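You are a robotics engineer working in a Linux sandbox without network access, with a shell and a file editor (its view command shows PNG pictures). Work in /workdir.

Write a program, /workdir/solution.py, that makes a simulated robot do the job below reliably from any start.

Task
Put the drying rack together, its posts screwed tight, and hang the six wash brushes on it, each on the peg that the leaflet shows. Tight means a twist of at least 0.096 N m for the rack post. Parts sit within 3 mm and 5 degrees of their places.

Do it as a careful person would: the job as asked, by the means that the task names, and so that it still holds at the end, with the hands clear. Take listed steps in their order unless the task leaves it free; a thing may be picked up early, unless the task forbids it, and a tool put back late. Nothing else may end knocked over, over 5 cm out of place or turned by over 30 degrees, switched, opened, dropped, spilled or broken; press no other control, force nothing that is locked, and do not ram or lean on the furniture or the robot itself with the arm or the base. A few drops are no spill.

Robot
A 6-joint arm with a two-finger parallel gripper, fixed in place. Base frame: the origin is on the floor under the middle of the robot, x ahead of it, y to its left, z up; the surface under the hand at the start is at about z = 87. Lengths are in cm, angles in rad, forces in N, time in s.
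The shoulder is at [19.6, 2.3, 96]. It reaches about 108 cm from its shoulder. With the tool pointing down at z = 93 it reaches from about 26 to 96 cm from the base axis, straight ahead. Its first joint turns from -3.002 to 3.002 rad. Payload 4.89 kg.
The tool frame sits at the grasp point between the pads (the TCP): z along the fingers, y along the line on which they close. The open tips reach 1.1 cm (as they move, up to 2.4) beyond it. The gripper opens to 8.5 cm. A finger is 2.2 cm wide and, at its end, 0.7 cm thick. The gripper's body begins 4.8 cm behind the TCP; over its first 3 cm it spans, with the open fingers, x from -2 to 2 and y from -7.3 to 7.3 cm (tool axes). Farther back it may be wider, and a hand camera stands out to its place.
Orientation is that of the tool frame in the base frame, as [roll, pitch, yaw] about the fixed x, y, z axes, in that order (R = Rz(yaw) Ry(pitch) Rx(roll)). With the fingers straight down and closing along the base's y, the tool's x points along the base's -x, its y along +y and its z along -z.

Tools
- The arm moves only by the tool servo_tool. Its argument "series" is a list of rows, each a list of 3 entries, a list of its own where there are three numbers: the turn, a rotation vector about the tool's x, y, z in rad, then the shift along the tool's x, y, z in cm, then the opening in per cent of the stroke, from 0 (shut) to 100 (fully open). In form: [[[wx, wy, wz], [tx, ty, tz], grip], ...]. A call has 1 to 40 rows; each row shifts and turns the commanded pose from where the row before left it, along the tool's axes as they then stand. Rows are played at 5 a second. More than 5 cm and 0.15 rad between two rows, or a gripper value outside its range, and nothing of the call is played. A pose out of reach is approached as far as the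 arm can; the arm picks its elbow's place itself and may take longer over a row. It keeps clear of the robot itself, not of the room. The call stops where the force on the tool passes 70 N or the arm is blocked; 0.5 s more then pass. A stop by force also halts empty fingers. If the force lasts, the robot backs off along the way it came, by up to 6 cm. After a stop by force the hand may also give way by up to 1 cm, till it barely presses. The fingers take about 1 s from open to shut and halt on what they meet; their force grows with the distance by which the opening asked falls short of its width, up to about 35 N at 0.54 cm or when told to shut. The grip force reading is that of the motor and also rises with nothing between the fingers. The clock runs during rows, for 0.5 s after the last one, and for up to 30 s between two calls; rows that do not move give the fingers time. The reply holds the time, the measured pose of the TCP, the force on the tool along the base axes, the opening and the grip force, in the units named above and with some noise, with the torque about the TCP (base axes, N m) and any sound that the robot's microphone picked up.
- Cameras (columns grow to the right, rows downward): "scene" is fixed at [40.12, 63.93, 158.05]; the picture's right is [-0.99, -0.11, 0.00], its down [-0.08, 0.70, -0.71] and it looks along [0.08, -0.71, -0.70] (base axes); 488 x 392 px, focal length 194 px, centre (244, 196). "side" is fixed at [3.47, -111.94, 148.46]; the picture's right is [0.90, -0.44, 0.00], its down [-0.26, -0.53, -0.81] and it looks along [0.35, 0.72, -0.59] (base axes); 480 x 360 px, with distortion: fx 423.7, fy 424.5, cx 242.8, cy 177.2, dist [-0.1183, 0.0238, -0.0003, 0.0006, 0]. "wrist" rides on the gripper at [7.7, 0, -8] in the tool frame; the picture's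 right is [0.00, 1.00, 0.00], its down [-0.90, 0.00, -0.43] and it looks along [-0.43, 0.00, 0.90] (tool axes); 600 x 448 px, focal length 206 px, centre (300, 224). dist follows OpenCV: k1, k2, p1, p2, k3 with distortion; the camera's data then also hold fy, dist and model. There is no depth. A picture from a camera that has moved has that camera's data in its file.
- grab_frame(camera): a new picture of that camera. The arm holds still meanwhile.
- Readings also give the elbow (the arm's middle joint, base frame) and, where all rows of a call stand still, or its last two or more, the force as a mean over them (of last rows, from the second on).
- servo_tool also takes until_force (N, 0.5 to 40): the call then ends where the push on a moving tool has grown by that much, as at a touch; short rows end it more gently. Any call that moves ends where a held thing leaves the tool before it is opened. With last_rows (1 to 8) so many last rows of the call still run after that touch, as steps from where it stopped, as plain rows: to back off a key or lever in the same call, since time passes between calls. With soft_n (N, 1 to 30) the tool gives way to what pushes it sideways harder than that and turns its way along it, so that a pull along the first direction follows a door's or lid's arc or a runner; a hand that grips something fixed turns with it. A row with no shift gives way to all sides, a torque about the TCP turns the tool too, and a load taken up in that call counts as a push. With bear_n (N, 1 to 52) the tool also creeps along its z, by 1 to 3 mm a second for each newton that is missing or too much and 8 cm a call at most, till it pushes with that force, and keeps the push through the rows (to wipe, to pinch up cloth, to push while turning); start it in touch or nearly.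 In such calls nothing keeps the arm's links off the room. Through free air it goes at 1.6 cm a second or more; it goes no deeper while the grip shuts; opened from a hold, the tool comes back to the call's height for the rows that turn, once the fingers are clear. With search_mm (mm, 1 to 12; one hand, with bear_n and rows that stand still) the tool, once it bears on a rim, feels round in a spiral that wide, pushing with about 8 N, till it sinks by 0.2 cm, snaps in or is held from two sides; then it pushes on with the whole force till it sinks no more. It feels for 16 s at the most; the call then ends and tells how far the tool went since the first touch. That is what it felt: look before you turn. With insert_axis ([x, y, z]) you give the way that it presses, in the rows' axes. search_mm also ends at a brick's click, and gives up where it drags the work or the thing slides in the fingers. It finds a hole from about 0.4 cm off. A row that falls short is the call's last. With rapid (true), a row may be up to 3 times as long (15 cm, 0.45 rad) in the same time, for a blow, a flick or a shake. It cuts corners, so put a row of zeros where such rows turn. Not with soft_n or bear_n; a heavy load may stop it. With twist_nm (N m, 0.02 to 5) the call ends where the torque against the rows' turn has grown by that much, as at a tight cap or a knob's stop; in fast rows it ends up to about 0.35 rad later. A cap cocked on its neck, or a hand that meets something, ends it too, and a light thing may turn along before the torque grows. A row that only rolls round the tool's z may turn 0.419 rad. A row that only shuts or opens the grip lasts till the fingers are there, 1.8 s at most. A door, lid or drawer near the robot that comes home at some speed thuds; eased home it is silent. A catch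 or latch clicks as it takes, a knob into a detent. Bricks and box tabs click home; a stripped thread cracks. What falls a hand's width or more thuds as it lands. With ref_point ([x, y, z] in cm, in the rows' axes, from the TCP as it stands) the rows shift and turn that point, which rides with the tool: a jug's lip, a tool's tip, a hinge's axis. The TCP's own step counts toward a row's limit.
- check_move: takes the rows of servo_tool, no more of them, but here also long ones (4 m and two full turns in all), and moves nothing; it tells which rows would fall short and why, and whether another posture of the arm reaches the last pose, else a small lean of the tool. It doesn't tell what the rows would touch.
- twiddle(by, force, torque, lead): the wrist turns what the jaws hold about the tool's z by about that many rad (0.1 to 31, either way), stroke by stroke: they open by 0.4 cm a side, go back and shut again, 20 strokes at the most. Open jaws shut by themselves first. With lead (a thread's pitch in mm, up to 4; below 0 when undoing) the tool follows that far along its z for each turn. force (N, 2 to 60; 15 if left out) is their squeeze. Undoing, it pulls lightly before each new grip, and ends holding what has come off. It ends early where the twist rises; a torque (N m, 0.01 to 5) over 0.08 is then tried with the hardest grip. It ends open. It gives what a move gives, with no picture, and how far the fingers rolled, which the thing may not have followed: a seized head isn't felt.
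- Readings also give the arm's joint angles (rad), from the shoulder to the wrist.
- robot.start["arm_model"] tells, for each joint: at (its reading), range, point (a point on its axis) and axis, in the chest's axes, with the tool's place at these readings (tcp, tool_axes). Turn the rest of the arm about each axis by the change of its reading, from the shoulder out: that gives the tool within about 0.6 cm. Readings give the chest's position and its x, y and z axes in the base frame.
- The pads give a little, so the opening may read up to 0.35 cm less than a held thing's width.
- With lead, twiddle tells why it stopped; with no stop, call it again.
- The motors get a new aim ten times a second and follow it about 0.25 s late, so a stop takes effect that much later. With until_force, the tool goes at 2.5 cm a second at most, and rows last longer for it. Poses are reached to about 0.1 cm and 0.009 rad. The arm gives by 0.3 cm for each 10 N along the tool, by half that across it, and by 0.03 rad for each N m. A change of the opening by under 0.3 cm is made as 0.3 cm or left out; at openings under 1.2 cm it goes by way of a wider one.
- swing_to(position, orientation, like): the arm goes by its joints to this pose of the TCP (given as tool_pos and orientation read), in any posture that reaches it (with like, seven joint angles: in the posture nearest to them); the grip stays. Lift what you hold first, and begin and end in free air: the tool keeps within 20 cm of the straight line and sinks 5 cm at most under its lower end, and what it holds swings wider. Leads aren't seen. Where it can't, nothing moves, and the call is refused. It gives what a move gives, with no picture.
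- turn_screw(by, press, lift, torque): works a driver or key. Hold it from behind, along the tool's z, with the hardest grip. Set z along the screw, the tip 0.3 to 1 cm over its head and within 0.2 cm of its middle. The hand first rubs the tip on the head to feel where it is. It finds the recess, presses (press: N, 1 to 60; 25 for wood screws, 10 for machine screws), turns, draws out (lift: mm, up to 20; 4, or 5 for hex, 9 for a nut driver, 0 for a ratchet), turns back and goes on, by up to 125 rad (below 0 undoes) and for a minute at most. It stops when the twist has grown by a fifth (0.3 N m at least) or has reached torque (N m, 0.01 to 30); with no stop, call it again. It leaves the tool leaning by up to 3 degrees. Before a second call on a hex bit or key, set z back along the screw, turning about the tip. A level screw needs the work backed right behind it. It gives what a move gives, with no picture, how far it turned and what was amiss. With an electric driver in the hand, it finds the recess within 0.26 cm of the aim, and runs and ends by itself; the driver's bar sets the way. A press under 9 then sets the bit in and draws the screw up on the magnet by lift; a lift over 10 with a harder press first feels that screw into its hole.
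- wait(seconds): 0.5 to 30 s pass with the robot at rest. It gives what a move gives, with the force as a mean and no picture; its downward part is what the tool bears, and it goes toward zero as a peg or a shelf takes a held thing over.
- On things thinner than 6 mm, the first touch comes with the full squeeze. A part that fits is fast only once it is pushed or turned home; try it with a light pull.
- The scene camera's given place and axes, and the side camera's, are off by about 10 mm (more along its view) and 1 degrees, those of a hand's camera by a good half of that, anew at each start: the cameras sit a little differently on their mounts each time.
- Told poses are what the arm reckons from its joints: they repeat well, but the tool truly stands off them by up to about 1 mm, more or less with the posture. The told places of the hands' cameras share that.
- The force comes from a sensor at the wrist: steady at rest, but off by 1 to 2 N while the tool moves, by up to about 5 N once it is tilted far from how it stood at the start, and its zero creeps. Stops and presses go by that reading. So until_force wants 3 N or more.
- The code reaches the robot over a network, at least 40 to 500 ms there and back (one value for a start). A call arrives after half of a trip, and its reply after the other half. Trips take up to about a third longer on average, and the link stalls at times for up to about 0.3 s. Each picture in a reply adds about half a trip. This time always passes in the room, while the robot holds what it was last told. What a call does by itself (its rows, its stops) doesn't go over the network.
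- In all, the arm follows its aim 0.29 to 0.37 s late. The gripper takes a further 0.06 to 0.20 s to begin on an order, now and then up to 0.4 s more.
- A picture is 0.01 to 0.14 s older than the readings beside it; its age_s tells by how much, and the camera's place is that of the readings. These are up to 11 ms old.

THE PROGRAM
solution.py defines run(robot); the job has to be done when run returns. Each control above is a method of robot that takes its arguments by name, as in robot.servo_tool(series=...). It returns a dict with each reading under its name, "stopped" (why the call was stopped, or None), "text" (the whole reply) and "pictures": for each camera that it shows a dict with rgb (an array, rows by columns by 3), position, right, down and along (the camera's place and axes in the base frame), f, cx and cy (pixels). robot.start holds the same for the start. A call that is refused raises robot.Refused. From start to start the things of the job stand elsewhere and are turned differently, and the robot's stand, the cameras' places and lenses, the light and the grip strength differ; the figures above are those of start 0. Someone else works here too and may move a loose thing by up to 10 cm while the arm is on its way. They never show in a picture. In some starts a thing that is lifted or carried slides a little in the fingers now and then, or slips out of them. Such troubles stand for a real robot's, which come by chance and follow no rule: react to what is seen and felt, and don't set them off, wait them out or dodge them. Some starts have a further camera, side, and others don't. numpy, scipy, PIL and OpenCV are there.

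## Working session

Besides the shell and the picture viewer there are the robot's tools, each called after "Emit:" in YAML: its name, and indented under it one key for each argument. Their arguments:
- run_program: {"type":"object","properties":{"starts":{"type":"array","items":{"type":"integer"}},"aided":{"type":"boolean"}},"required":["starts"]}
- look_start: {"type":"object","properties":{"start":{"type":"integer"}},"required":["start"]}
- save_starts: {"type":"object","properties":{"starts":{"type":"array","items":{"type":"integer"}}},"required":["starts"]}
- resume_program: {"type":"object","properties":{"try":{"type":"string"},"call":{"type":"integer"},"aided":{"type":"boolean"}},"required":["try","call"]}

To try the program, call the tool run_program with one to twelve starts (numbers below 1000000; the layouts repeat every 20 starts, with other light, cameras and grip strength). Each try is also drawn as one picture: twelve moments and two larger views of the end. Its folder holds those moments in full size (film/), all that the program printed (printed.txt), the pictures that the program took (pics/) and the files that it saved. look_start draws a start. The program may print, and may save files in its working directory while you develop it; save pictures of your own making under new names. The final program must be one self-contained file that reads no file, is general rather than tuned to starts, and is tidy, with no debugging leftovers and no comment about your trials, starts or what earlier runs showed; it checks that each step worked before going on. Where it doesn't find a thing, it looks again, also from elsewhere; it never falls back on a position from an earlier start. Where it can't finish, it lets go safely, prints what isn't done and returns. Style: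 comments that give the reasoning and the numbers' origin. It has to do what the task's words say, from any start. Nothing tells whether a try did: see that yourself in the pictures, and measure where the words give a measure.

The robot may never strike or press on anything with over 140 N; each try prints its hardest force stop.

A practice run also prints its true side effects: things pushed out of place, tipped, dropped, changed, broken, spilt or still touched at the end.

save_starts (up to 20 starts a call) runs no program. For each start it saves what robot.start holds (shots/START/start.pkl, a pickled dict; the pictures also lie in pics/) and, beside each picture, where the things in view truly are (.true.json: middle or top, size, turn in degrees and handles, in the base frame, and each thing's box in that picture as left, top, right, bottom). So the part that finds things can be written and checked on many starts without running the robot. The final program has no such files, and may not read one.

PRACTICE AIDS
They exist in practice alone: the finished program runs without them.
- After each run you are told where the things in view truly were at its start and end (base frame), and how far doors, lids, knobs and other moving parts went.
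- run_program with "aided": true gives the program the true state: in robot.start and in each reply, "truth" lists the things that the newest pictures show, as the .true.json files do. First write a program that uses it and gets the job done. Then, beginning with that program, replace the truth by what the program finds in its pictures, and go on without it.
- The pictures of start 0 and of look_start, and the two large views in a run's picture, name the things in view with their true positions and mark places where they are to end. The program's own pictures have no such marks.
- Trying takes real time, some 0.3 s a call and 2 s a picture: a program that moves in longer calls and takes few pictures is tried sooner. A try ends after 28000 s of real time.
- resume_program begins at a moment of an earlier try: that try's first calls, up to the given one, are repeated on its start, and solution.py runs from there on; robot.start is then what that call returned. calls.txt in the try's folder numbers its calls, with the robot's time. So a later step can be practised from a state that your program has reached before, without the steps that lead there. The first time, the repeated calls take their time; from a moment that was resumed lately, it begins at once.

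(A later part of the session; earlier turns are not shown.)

```bash
cd /workdir && cat runs/*/printed.txt | grep -o "stopped[^[]*\|the twist[^[]*\|left the[^[]*" | sed 's/row [0-9]*/row N/; s/[0-9.]* cm/X cm/' | sort | uniq -c | sort -rn | head -20; grep -h "left\|slip" runs/*/calls.txt | head -5; head -5 runs/017_start16/calls.txt; cut -c1-220 runs/017_start16/printed.txt | grep -v "^ " | head -60
```

```text
     24 stopped in row N: the force on the tool changed by as much as was ask 
     22 stopped', 'text', 'taken', 'truth', 'pictures']
     10 the twist at the wrist rose to the torque asked for 
      8 stopped in row N: the force on the tool changed by as much as was asked 
      7 stopped in row N: the force on the tool changed by as much as was aske 
      4 stopped in row N: the held thing left the tool; the commanded pose is  
      4 stopped in row N: the held thing left the tool
      4 stopped in row N: it sank and bears again, or is held from two sides;  
      3 stopped on its way: stopped in row N: the held thing left the tool; the commanded pose is now the measured one
      3 stopped in row N: the force on the tool changed by as much as was asked; the commanded pose now lies on the row's line, as far along as the tool got F 
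      2 stopped: the twist at the wrist rose to the torque asked for
      2 stopped on its way: %s" % self.stopped)
      2 stopped in row N: the force on the tool changed by as much as was asked; the commanded pose now lies on the row's line, as far along as the tool got 
      2 stopped in row N', "the force on the tool changed by as much as was asked; the commanded pose now lies on the row's line, as far along as the tool got")]
      2 stopped -X cm over its seat
      2 left the fingers
      1 stopped': None, 'text': 'every row Nis in reach', 'every row is in reach': '', 'truth': 
      1 stopped': None, 'text': "would fall short: row N (row 1: the arm would meet the robot's body; short by X cm and 0.0 rad; no clear posture reaches the last pose from here; it does with the tool turned by 
      1 stopped', 'text', 'time', 'tool_pos', 'orientation', 'contact_force', 'mean force', 'ft_torque', 'grip_width', 'finger_force', 'joint angles', 'elbow', 'chest position', 'chest axes', 'fingers rolled', 'strokes', 'truth', 'pictures', 'arm_model']
      1 stopped on its way: stopped in row N: the force on the tool passed its limit at 97 N (the readings are from after the stop); the commanded pose is now the measured one
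1 3.1 s servo_tool
2 3.5 s grab_frame
3 7.5 s servo_tool
4 7.9 s grab_frame
5 13.0 s servo_tool
== find the desk #0 cpu 0
find the desk: the arm did not get through: it fell 4.7 cm short
== survey #27 cpu 13
== turn the base #33 cpu 32
== left dish #47 cpu 35
left dish: the fingers met something 1.0 cm before the dish
left dish: the arm did not get through: it fell 1.9 cm short
left dish: the dish is not seen in its place
== right dish #107 cpu 40
== draw the base near #122 cpu 41
== right post #133 cpu 42
right post: the arm did not get through: it fell 3.2 cm short
== left post #160 cpu 44
== rail #180 cpu 45
rail: the arm did not get through: it fell 0.6 cm short
== red brush #206 cpu 46
== yellow brush #226 cpu 47
yellow brush: no clear way leads to [ 48. -81.  92.]
yellow brush: no clear way leads to [ 48. -81.  92.]
yellow brush: no clear way leads to [ 48. -81.  92.]
yellow brush: no clear way leads to [ 48. -81.  92.]
yellow brush: no clear way leads to [ 48. -81.  92.]
yellow brush: no clear way leads to [ 48. -81.  92.]
yellow brush: no clear way leads to [ 48. -81.  92.]
yellow brush: no clear way leads to [ 48. -81.  92.]
not done: yellow brush
............................................................................................................................................................................................................................
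#5 find the desk: the arm did not get through: it fell 4.7 cm short
#52 left dish: the fingers met something 1.0 cm before the dish
#75 left dish: the arm did not get through: it fell 1.9 cm short
#99 left dish: the dish is not seen in its place
#152 right post: the arm did not get through: it fell 3.2 cm short
#196 rail: the arm did not get through: it fell 0.6 cm short
#232 yellow brush: no clear way leads to [ 48. -81.  92.]
#232 yellow brush: no clear way leads to [ 48. -81.  92.]
#232 yellow brush: no clear way leads to [ 48. -81.  92.]
#232 yellow brush: no clear way leads to [ 48. -81.  92.]
#232 yellow brush: no clear way leads to [ 48. -81.  92.]
#232 yellow brush: no clear way leads to [ 48. -81.  92.]
#232 yellow brush: no clear way leads to [ 48. -81.  92.]
#232 yellow brush: no clear way leads to [ 48. -81.  92.]
cpu 63
```

```bash
cd /workdir && for r in runs/*/printed.txt; do grep -n -B3 "held thing left" $r | cut -c1-190 | sed "s|^|$(basename $(dirname $r)) |" ; done | head -50; cut -c1-200 runs/017_start16/printed.txt | sed -n '/== left dish/,/== right dish/p' | grep -v "^      fit" | head -50
```

```text
007_start0 45-    ~~~~^^^^^^^^^^^^^^^^^^^
007_start0 46-  File "solution.py", line 230, in go
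007_start0 47-    raise Trouble("the arm was stopped on its way: %s" % self.stopped)
007_start0 48:<run_path>.Trouble: the arm was stopped on its way: stopped in row 6: the held thing left the tool; the commanded pose is now the measured one
009_start0 55-    ~~~~^^^^^^^^^^^^^^^^^^^^^
009_start0 56-  File "solution.py", line 230, in go
009_start0 57-    raise Trouble("the arm was stopped on its way: %s" % self.stopped)
009_start0 58:<run_path>.Trouble: the arm was stopped on its way: stopped in row 23: the held thing left the tool; the commanded pose is now the measured one
015_start0 58-    #30 servo t81 3  [36.74, -56.62, 93.88] F [0.2, 0.3, 0.7] w 5.45  
015_start0 59-    #31 servo t84 9 {'until_force': 6.0} [36.76, -56.66, 90.05] F [-0.1, 0.1, 0.6] w 5.45  
015_start0 60-    #32 servo t85 2  [36.76, -56.65, 90.06] F [-0.2, 0.0, 0.8] w 4.0  
015_start0 61:    #33 servo t87 4  [36.76, -56.67, 92.08] F [0.4, -0.1, -0.3] w 3.6 stopped in row 4: the held thing left the tool; the commanded pose is  
015_start0 62:put in a dish: the arm was stopped on its way: stopped in row 4: the held thing left the tool; the commanded pose is now the measured one
016_start0 151-    #67 servo t156 9 {'until_force': 6.0} [36.34, -69.49, 90.04] F [0.5, 0.0, 0.1] w 5.39  
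016_start0 152-    #68 servo t157 2  [36.34, -69.49, 90.06] F [0.6, 0.0, 0.1] w 4.0  
016_start0 153-    #69 servo t159 4  [36.33, -69.5, 92.1] F [0.5, 0.4, -0.2] w 4.0  
016_start0 154:    #70 servo t160 6  [44.62, -67.62, 92.87] F [-0.7, -0.4, 0.1] w 3.36 stopped in row 6: the held thing left the tool; the commanded pose is  
016_start0 155:right dish: the arm did not get through: stopped in row 6: the held thing left the tool
016_start0 --
016_start0 451-..........................................................................................................................................................................................
016_start0 452-#29 left dish: the dish is not where it was
016_start0 453-#39 left dish: the dish is not where it was
016_start0 454:#70 right dish: the arm did not get through: stopped in row 6: the held thing left the tool
017_start5 204-      fit blue brush v[30, 31] s0.90 l0.95 n116 step [-0.04   0.008  0.    -0.    -0.    -0.005] mid [ 27.127 -28.654  88.49 ]
017_start5 205-      fit white brush v[30, 31] s0.88 l0.94 n125 step [-0.023  0.007  0.    -0.    -0.     0.002] mid [ 29.186 -40.837  88.49 ]
017_start5 206-      fit black brush v[30, 31] s0.86 l0.87 n113 step [-0.02  -0.002  0.    -0.    -0.     0.002] mid [ 28.157 -32.704  88.49 ]
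017_start5 207:    #97 servo t242 7  [41.16, -59.75, 92.98] F [0.1, -0.1, -1.1] w 3.64 stopped in row 7: the held thing left the tool; the commanded pose is  
017_start5 208:left dish: the arm did not get through: stopped in row 7: the held thing left the tool
017_start5 --
017_start5 256-      offset [-0.03  -0.011  1.629]
017_start5 257-    #119 servo t274 12 {'until_force': 4.0} [41.28, -56.8, 92.3] F [-0.6, 0.8, -0.3] w 4.0 stopped in row 10: the force on the tool changed by as much as was ask 
017_start5 258-      offset [-0.09  -0.021  0.379]
017_start5 259:    #120 servo t280 8 {'bear_n': 10, 'search_mm': 4} [41.31, -56.54, 91.81] F [-0.1, -0.1, -0.3] w 3.6 stopped in row 8: the held thing left the tool; the commanded pose is  [('the tool 
017_start5 --
017_start5 637-#71 left dish: the base is not where it was
017_start5 638-#86 left dish: the dish stopped -0.1 cm over its seat
017_start5 639-#88 left dish: the base is not where it was
017_start5 640:#97 left dish: the arm did not get through: stopped in row 7: the held thing left the tool
== left dish #47 cpu 35
    #48 servo t145 2  [57.22, -69.74, 100.33] F [-0.8, -0.2, -1.9] w 5.4  
    #49 servo t148 9  [47.91, -54.09, 94.85] F [0.7, -0.4, -0.4] w 5.4  
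    #50 view 18
    #51 servo t150 3  [47.92, -54.4, 93.85] F [-0.5, -0.1, -0.9] w 5.4  
    #52 servo t153 10 {'until_force': 6.0} [47.94, -54.38, 90.89] F [-0.4, 0.1, 0.3] w 5.4 stopped in row 10: the force on the tool changed by as much as was ask 
left dish: the fingers met something 1.0 cm before the dish
    #53 servo t156 6  [47.94, -54.37, 95.86] F [-0.6, -0.1, -1.7] w 5.4  
    #54 servo t158 8  [48.57, -58.3, 111.81] F [-0.7, 0.6, -2.2] w 5.4  
    #55 view 19
    #56 servo t162 10  [54.17, -56.42, 110.96] F [-0.6, 0.3, -1.4] w 5.4  
    #57 view 20
    #58 servo t165 5  [53.92, -57.69, 100.2] F [-0.2, 0.7, -1.2] w 5.4  
    #59 view 21
    #60 servo t169 15  [46.28, -63.41, 100.26] F [0.2, 0.5, -1.1] w 5.4  
    #61 view 22
    #62 servo t173 3  [46.24, -61.71, 94.96] F [0.6, -0.5, -0.2] w 5.4  
    #63 view 23
    #64 servo t175 3  [46.36, -61.31, 94.03] F [0.3, -0.4, -0.5] w 5.4  
    #65 servo t178 10 {'until_force': 6.0} [46.64, -60.03, 90.31] F [0.2, -0.2, 0.1] w 5.4  
    #66 servo t181 2  [46.63, -60.03, 90.33] F [0.2, -0.3, -0.2] w 4.0  
    #67 servo t183 4  [46.62, -60.0, 92.3] F [0.5, 0.1, -1.6] w 4.0  
    #68 servo t186 8  [53.97, -65.66, 93.03] F [-0.3, 0.1, -1.5] w 4.0  
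    #69 view 24
    #70 servo t188 2  [54.09, -65.55, 93.05] F [0.8, -0.3, -1.2] w 4.0  
    #71 view 25
    #72 servo t190 2  [54.09, -65.54, 93.08] F [0.2, -0.1, -1.5] w 4.0  
      offset [-0.025 -0.053  1.613]
      offset [-0.025 -0.053  1.613]
      offset [-0.025 -0.053  1.613]
    #73 servo t193 12 {'until_force': 4.0} [54.08, -65.57, 91.6] F [0.8, 1.1, 1.3] w 4.0 stopped in row 11: the force on the tool changed by as much as was ask 
      offset [-0.002 -0.074  0.14 ]
      offset [-0.002 -0.074  0.14 ]
    #74 servo t195 2  [54.08, -65.58, 91.59] F [0.7, 0.7, 0.3] w 5.4  
    #75 servo t197 7  [54.08, -66.39, 94.64] F [0.6, -0.2, -1.2] w 5.4  [('out of reach, approached as far as the arm can', 'row 5 (row 5: joint 3 at its end (1 is at the shoulder); short by 1.0 cm an
left dish: the arm did not get through: it fell 1.9 cm short
    #76 servo t200 7  [55.06, -63.8, 111.87] F [-1.0, -0.8, -1.0] w 5.4  
    #77 view 26
    #78 servo t203 10  [57.65, -57.93, 111.27] F [-1.1, 0.1, -1.4] w 5.4  
    #79 view 27
    #80 servo t206 5  [58.95, -60.98, 102.28] F [-0.8, 0.3, -1.0] w 5.4  
    #81 view 28
    #82 servo t211 15  [51.55, -66.89, 102.26] F [-0.2, 0.6, -0.4] w 5.4  
    #83 view 29
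    #84 servo t219 30  [53.87, -62.35, 96.45] F [-0.3, -0.5, -0.4] w 5.4  
    #85 view 30
    #86 servo t222 3  [53.91, -62.73, 95.45] F [-0.7, 0.5, -1.0] w 5.4  
    #87 servo t224 9 {'until_force': 6.0} [53.93, -64.1, 91.72] F [-1.0, 0.5, -1.2] w 5.4  
    #88 servo t227 2  [53.98, -64.14, 91.72] F [-1.4, 0.8, -1.4] w 4.0  
    #89 servo t229 4  [53.99, -64.15, 93.71] F [-0.9, -0.2, -1.8] w 4.0  
```

```bash
cd /workdir && for r in 007_start0 009_start0; do echo $r; head -30 runs/$r/printed.txt | cut -c1-200; tail -3 runs/$r/calls.txt; done; cut -c1-190 runs/017_start5/printed.txt | sed -n '207,270p' | grep -v "fit .*brush\|fit post\|fit hold\|fit rail"
```

```text
007_start0
['stopped', 'text', 'time', 'tool_pos', 'orientation', 'contact_force', 'mean force', 'ft_torque', 'grip_width', 'finger_force', 'joint angles', 'elbow', 'chest position', 'chest axes', 'fingers rolle
post grip t 229.6 p [ 47.8  -29.85 103.94] F [ 0.4 -0.5  0.1] M [0.06, 0.05, 0.01] w 2.0 34.3  [('mean force', [0.51, -0.4, 0.45])]
lifted t 233.2 p [ 47.79 -29.82 107.39] F [ 0.3 -0.5 -1.2] M [0.06, 0.05, -0.01] w 2.0 34.9  [('mean force', [0.32, -0.43, -1.2])]
   truth rack post [47.8, -29.8, 101.1] -86.0 0 [91.7, 110.5]
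   truth rack post [49.0, -69.5, 98.4] 57.0 0 [89.0, 107.8]
   truth post holder [48.0, -33.0, 88.1] -86.0 0 [87.0, 89.3]
over t 237.2 p [ 48.76 -54.32 106.46] F [ 0.9 -0.5 -0.3] M [0.07, 0.13, 0.02] w 2.0 35.3  []
[ 48.712 -54.287 104.68 ]
   truth rack post [48.7, -54.3, 100.1] -86.0 0 [90.7, 109.5]
   truth rack post [49.0, -69.5, 98.4] 57.0 0 [89.0, 107.8]
   truth post holder [48.0, -33.0, 88.1] -86.0 0 [87.0, 89.3]
post down t 240.7 p [ 48.82 -54.28 105.14] F [0.1 0.4 0.9] M [0.05, 0.01, 0.02] w 2.0 35.2 stopped in row 14: the force on the tool changed by as much as was asked []
   gap 0.45999999999999375
   truth rack post [48.8, -54.3, 98.8] -86.0 0 [89.4, 108.2]
   truth rack post [49.0, -69.5, 98.4] 57.0 0 [89.0, 107.8]
   truth post holder [48.0, -33.0, 88.1] -86.0 0 [87.0, 89.3]
time: 306.8
tool_pos: [48.83, -54.26, 104.97]
orientation: [3.136, 0.01, -0.517]
contact_force: [0.6, -0.1, -0.1]
mean force: [0.47, -0.15, 0.08]
ft_torque: [0.01, 0.08, -0.01]
grip_width: 2.96
finger_force: 0.1
joint angles: [-1.094, 0.466, 0.0, 1.225, 1.686, 1.581, 2.564]
elbow: [15.4, -16.7, 134.01]
chest position: [-0.0, 0.02, 95.99]
chest axes: [[1.0, 0.0, 0.0], [0.0, 1.0, 0.0], [0.0, 0.0, 1.0]]
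fingers rolled: 19.373
strokes: 7
85 328.4 s servo_tool
86 328.5 s grab_frame
87 330.2 s servo_tool
009_start0
at t 411.4 p [ 33.3  -35.7   90.23] F [-0.1  1.2  0.4] M [-0.16, -0.02, 0.09] w 2.81 0.0  []
grip t 412.9 p [ 33.31 -35.7   90.22] F [-0.2  1.1  0.4] M [-0.17, -0.04, 0.09] w 1.36 34.8  [('mean force', [-0.18, 1.21, 0.48])]
   truth red wash brush [30.3, -35.8, 91.6] -87.0 90 [91.2, 91.9]
front t 421.1 p [ 39.76 -52.52 103.04] F [ 4.  -2.6 -2.2] M [0.07, -0.09, 0.32] w 1.36 34.8  []
   truth red wash brush [41.4, -52.5, 100.0] -89.0 0 [92.5, 107.6]
   truth red wash brush [43.4, -52.5, 100.0] -89.0 0 [92.4, 107.6]
on t 426.5 p [ 44.26 -52.5  102.95] F [ 3.5 -2.6 -2.5] M [0.09, -0.14, 0.34] w 1.36 34.5  []
   truth red wash brush [45.9, -52.5, 99.9] -89.0 0 [92.3, 107.4]
down t 428.1 p [ 44.26 -52.5  102.72] F [ 3.9 -2.3 -1.7] M [0.08, -0.09, 0.3] w 1.36 35.3  []
   truth red wash brush [45.9, -52.4, 99.7] -89.0 1 [92.1, 107.3]
   truth red wash brush [45.9, -52.4, 99.7] -89.0 1 [92.1, 107.3]
at t 444.4 p [ 32.73 -23.34  90.27] F [0.1 1.6 0.5] M [-0.23, 0.01, 0.09] w 2.64 0.1  []
grip t 445.9 p [ 32.73 -23.34  90.28] F [0.  1.4 0.7] M [-0.23, -0.02, 0.1] w 1.36 34.8  [('mean force', [-0.09, 1.39, 0.61])]
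   truth yellow wash brush [29.9, -23.5, 91.5] -87.0 90 [91.2, 91.9]
front t 454.1 p [ 39.84 -56.32 103.01] F [ 3.9 -3.1 -2. ] M [0.1, -0.08, 0.39] w 1.36 34.4  []
   truth yellow wash brush [41.6, -56.3, 100.2] -89.0 0 [92.8, 107.5]
   truth yellow wash brush [43.5, -56.3, 100.2] -89.0 0 [92.8, 107.5]
on t 459.9 p [ 44.33 -56.27 102.94] F [ 3.7 -2.7 -1.8] M [0.08, -0.07, 0.33] w 1.36 35.1  []
   truth yellow wash brush [46.1, -56.2, 100.1] -89.0 0 [92.8, 107.5]
down t 461.5 p [ 44.34 -56.24 102.76] F [ 3.9 -2.9 -1.7] M [0.09, -0.05, 0.36] w 1.36 35.2  []
   truth yellow wash brush [46.1, -56.1, 99.9] -89.0 1 [92.5, 107.2]
   truth yellow wash brush [46.1, -56.1, 99.9] -89.0 1 [92.5, 107.2]
at t 478.6 p [ 33.71 -43.87  90.24] F [-0.1  1.2  0.5] M [-0.18, -0.03, 0.09] w 2.64 0.0  []
grip t 480.1 p [ 33.71 -43.87  90.25] F [0.  1.  0.5] M [-0.15, -0.01, 0.08] w 1.36 34.6  [('mean force', [-0.06, 1.14, 0.57])]
   truth green wash brush [31.1, -44.0, 91.5] -87.0 90 [91.2, 91.9]
front t 488.2 p [ 39.82 -60.03 103.06] F [ 3.1 -2.6 -1.9] M [0.07, -0.1, 0.33] w 1.36 34.4  []
   truth green wash brush [41.5, -60.0, 100.2] -89.0 0 [93.0, 107.3]
   truth green wash brush [43.6, -60.0, 100.1] -89.0 0 [93.0, 107.3]
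on t 493.6 p [ 44.35 -60.02 102.91] F [ 3.8 -2.6 -2.2] M [0.08, -0.11, 0.34] w 1.36 34.8  []
   truth green wash brush [46.1, -60.0, 100.0] -89.0 0 [92.9, 107.2]
206 549.0 s servo_tool
207 549.1 s grab_frame
208 554.4 s servo_tool
    #97 servo t242 7  [41.16, -59.75, 92.98] F [0.1, -0.1, -1.1] w 3.64 stopped in row 7: the held thing left the tool; the commanded pose is  
left dish: the arm did not get through: stopped in row 7: the held thing left the tool
    #98 servo t244 6  [41.24, -57.93, 97.62] F [0.6, 0.1, -1.3] w 3.64  
    #99 servo t246 9  [43.91, -63.4, 111.88] F [-0.4, 0.3, -0.2] w 3.64  
    #100 view 34
    #101 servo t249 10  [47.31, -58.65, 111.91] F [-0.4, 0.4, -0.3] w 3.64  
    #102 view 35
      fit dish v[34, 35] s0.70 l0.88 n390 step [-0.265 -0.009 -0.536 -0.019  0.016  0.012] mid [ 41.233 -58.217  90.146]
    #103 servo t251 4  [46.91, -60.09, 103.01] F [-0.6, 0.6, -0.3] w 3.64  
    #104 view 36
    #105 servo t255 15  [39.11, -63.84, 103.07] F [-0.4, 0.6, -0.2] w 3.64  
    #106 view 37
      fit dish v[34, 35, 36, 37] s0.58 l0.84 n892 step [-0.137 -0.315  0.067 -0.216  0.065  0.01 ] mid [ 41.365 -58.306  90.196]
      fit dish v[36, 37] s0.57 l0.80 n460 step [-0.058  0.028 -0.056  0.006 -0.004 -0.   ] mid [ 41.353 -58.371  90.141]
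      fit dish v[36, 37] s0.54 l0.79 n366 step [-0.039  0.17  -0.237  0.     0.    -0.006] mid [ 41.195 -58.34   89.959]
      fit dish v[36, 37] s0.55 l0.80 n479 step [ 0.011 -0.004  0.022 -0.001 -0.004 -0.001] mid [ 41.364 -58.296  90.218]
      fit dish v[34, 35] s0.79 l0.95 n452 step [-0.041  0.034 -0.    -0.    -0.    -0.001] mid [ 31.002 -71.373  87.77 ]
      fit dish v[34, 35] s0.64 l0.88 n290 step [ 0.16  -0.024  0.     0.     0.    -0.005] mid [ 41.224 -58.182  89.959]
    #107 servo t258 2  [39.11, -63.83, 103.06] F [-0.4, 0.6, -0.2] w 5.44  
    #108 servo t259 4  [41.17, -58.3, 97.31] F [0.0, 0.7, 0.3] w 5.44  
    #109 view 38
      fit dish v[38] s0.53 l0.89 n217 step [ 0.031 -0.106 -0.     0.    -0.    -0.015] mid [ 41.301 -58.313  89.959]
    #110 servo t261 3  [41.27, -58.29, 96.28] F [-0.3, 0.3, 0.1] w 5.44  
    #111 servo t264 9 {'until_force': 6.0} [41.25, -58.29, 92.29] F [-0.3, 0.7, -0.4] w 5.44  
    #112 servo t266 2  [41.25, -58.3, 92.35] F [-0.3, 0.3, 2.8] w 4.0  
    #113 servo t267 4  [41.23, -58.23, 94.3] F [-0.6, 1.0, -1.4] w 4.0  
    #114 servo t268 2  [41.14, -57.9, 93.02] F [-0.3, 0.3, -0.4] w 4.0  
    #115 view 39
      fit dish v[39] s0.37 l0.81 n189 step [-0.146 -0.016  0.008  0.002 -0.    -0.004] mid [ 41.204 -58.06   90.637]
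      fit dish v[39] s0.76 l0.80 n190 step [-1.34   0.042 -0.383 -0.003  0.079  0.003] mid [ 41.088 -59.183  90.243]
      fit base v[39] s0.70 l0.81 n230 step [ 0.065  0.021 -0.    -0.     0.     0.002] mid [ 42.657 -63.869  88.571]
    #116 servo t270 2  [41.28, -56.85, 93.56] F [-0.4, 0.5, -0.7] w 4.0  
    #117 view 40
      fit dish v[40] s0.69 l0.76 n190 step [ 0.002 -0.001 -0.001 -0.    -0.     0.   ] mid [ 41.22  -57.907  90.689]
      fit dish v[40] s0.71 l0.77 n189 step [-0.097  0.002 -0.02   0.001 -0.014 -0.001] mid [ 41.213 -58.017  90.671]
      fit base v[40] s0.76 l0.84 n181 step [-0.045 -0.014 -0.    -0.    -0.     0.001] mid [ 42.645 -63.823  88.571]
    #118 servo t271 2  [41.28, -56.86, 93.55] F [-0.2, 0.3, -0.5] w 4.0  
      offset [-0.03  -0.011  1.629]
      offset [-0.03  -0.011  1.629]
      offset [-0.03  -0.011  1.629]
    #119 servo t274 12 {'until_force': 4.0} [41.28, -56.8, 92.3] F [-0.6, 0.8, -0.3] w 4.0 stopped in row 10: the force on the tool changed by as much as was ask 
      offset [-0.09  -0.021  0.379]
    #120 servo t280 8 {'bear_n': 10, 'search_mm': 4} [41.31, -56.54, 91.81] F [-0.1, -0.1, -0.3] w 3.6 stopped in row 8: the held thing left the tool; the commanded pose is  [('the tool went
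left dish: the dish has left the fingers
    #121 servo t282 7  [41.39, -56.88, 96.88] F [-0.3, 0.5, 0.3] w 3.6  
    #122 servo t285 7  [43.91, -63.04, 111.9] F [-1.4, 0.7, 0.1] w 3.6  
    #123 view 41
    #124 servo t288 10  [47.26, -58.2, 111.91] F [-0.4, 0.5, -0.8] w 3.6  
    #125 view 42
      fit dish v[41, 42] s0.65 l0.00 n390 step [-0.224  0.138 -0.195 -0.03   0.027  0.002] mid [ 41.061 -57.776  88.739]
      spot dish cpu 1.6 [[ 31.5 -70.5  88.5] s0.77 l0.97 n451] [[ 41.1 -57.8  87.9] s0.65 l0.96 n390] [[ 40.7 -68.4  89.4] s0.76 l0.40 n385]
    #126 servo t292 8  [36.79, -73.55, 102.29] F [-0.3, 0.3, 0.0] w 3.6  
    #127 view 43
    #128 servo t296 15  [28.43, -75.8, 102.32] F [-0.2, 0.0, 0.0] w 3.6  
```

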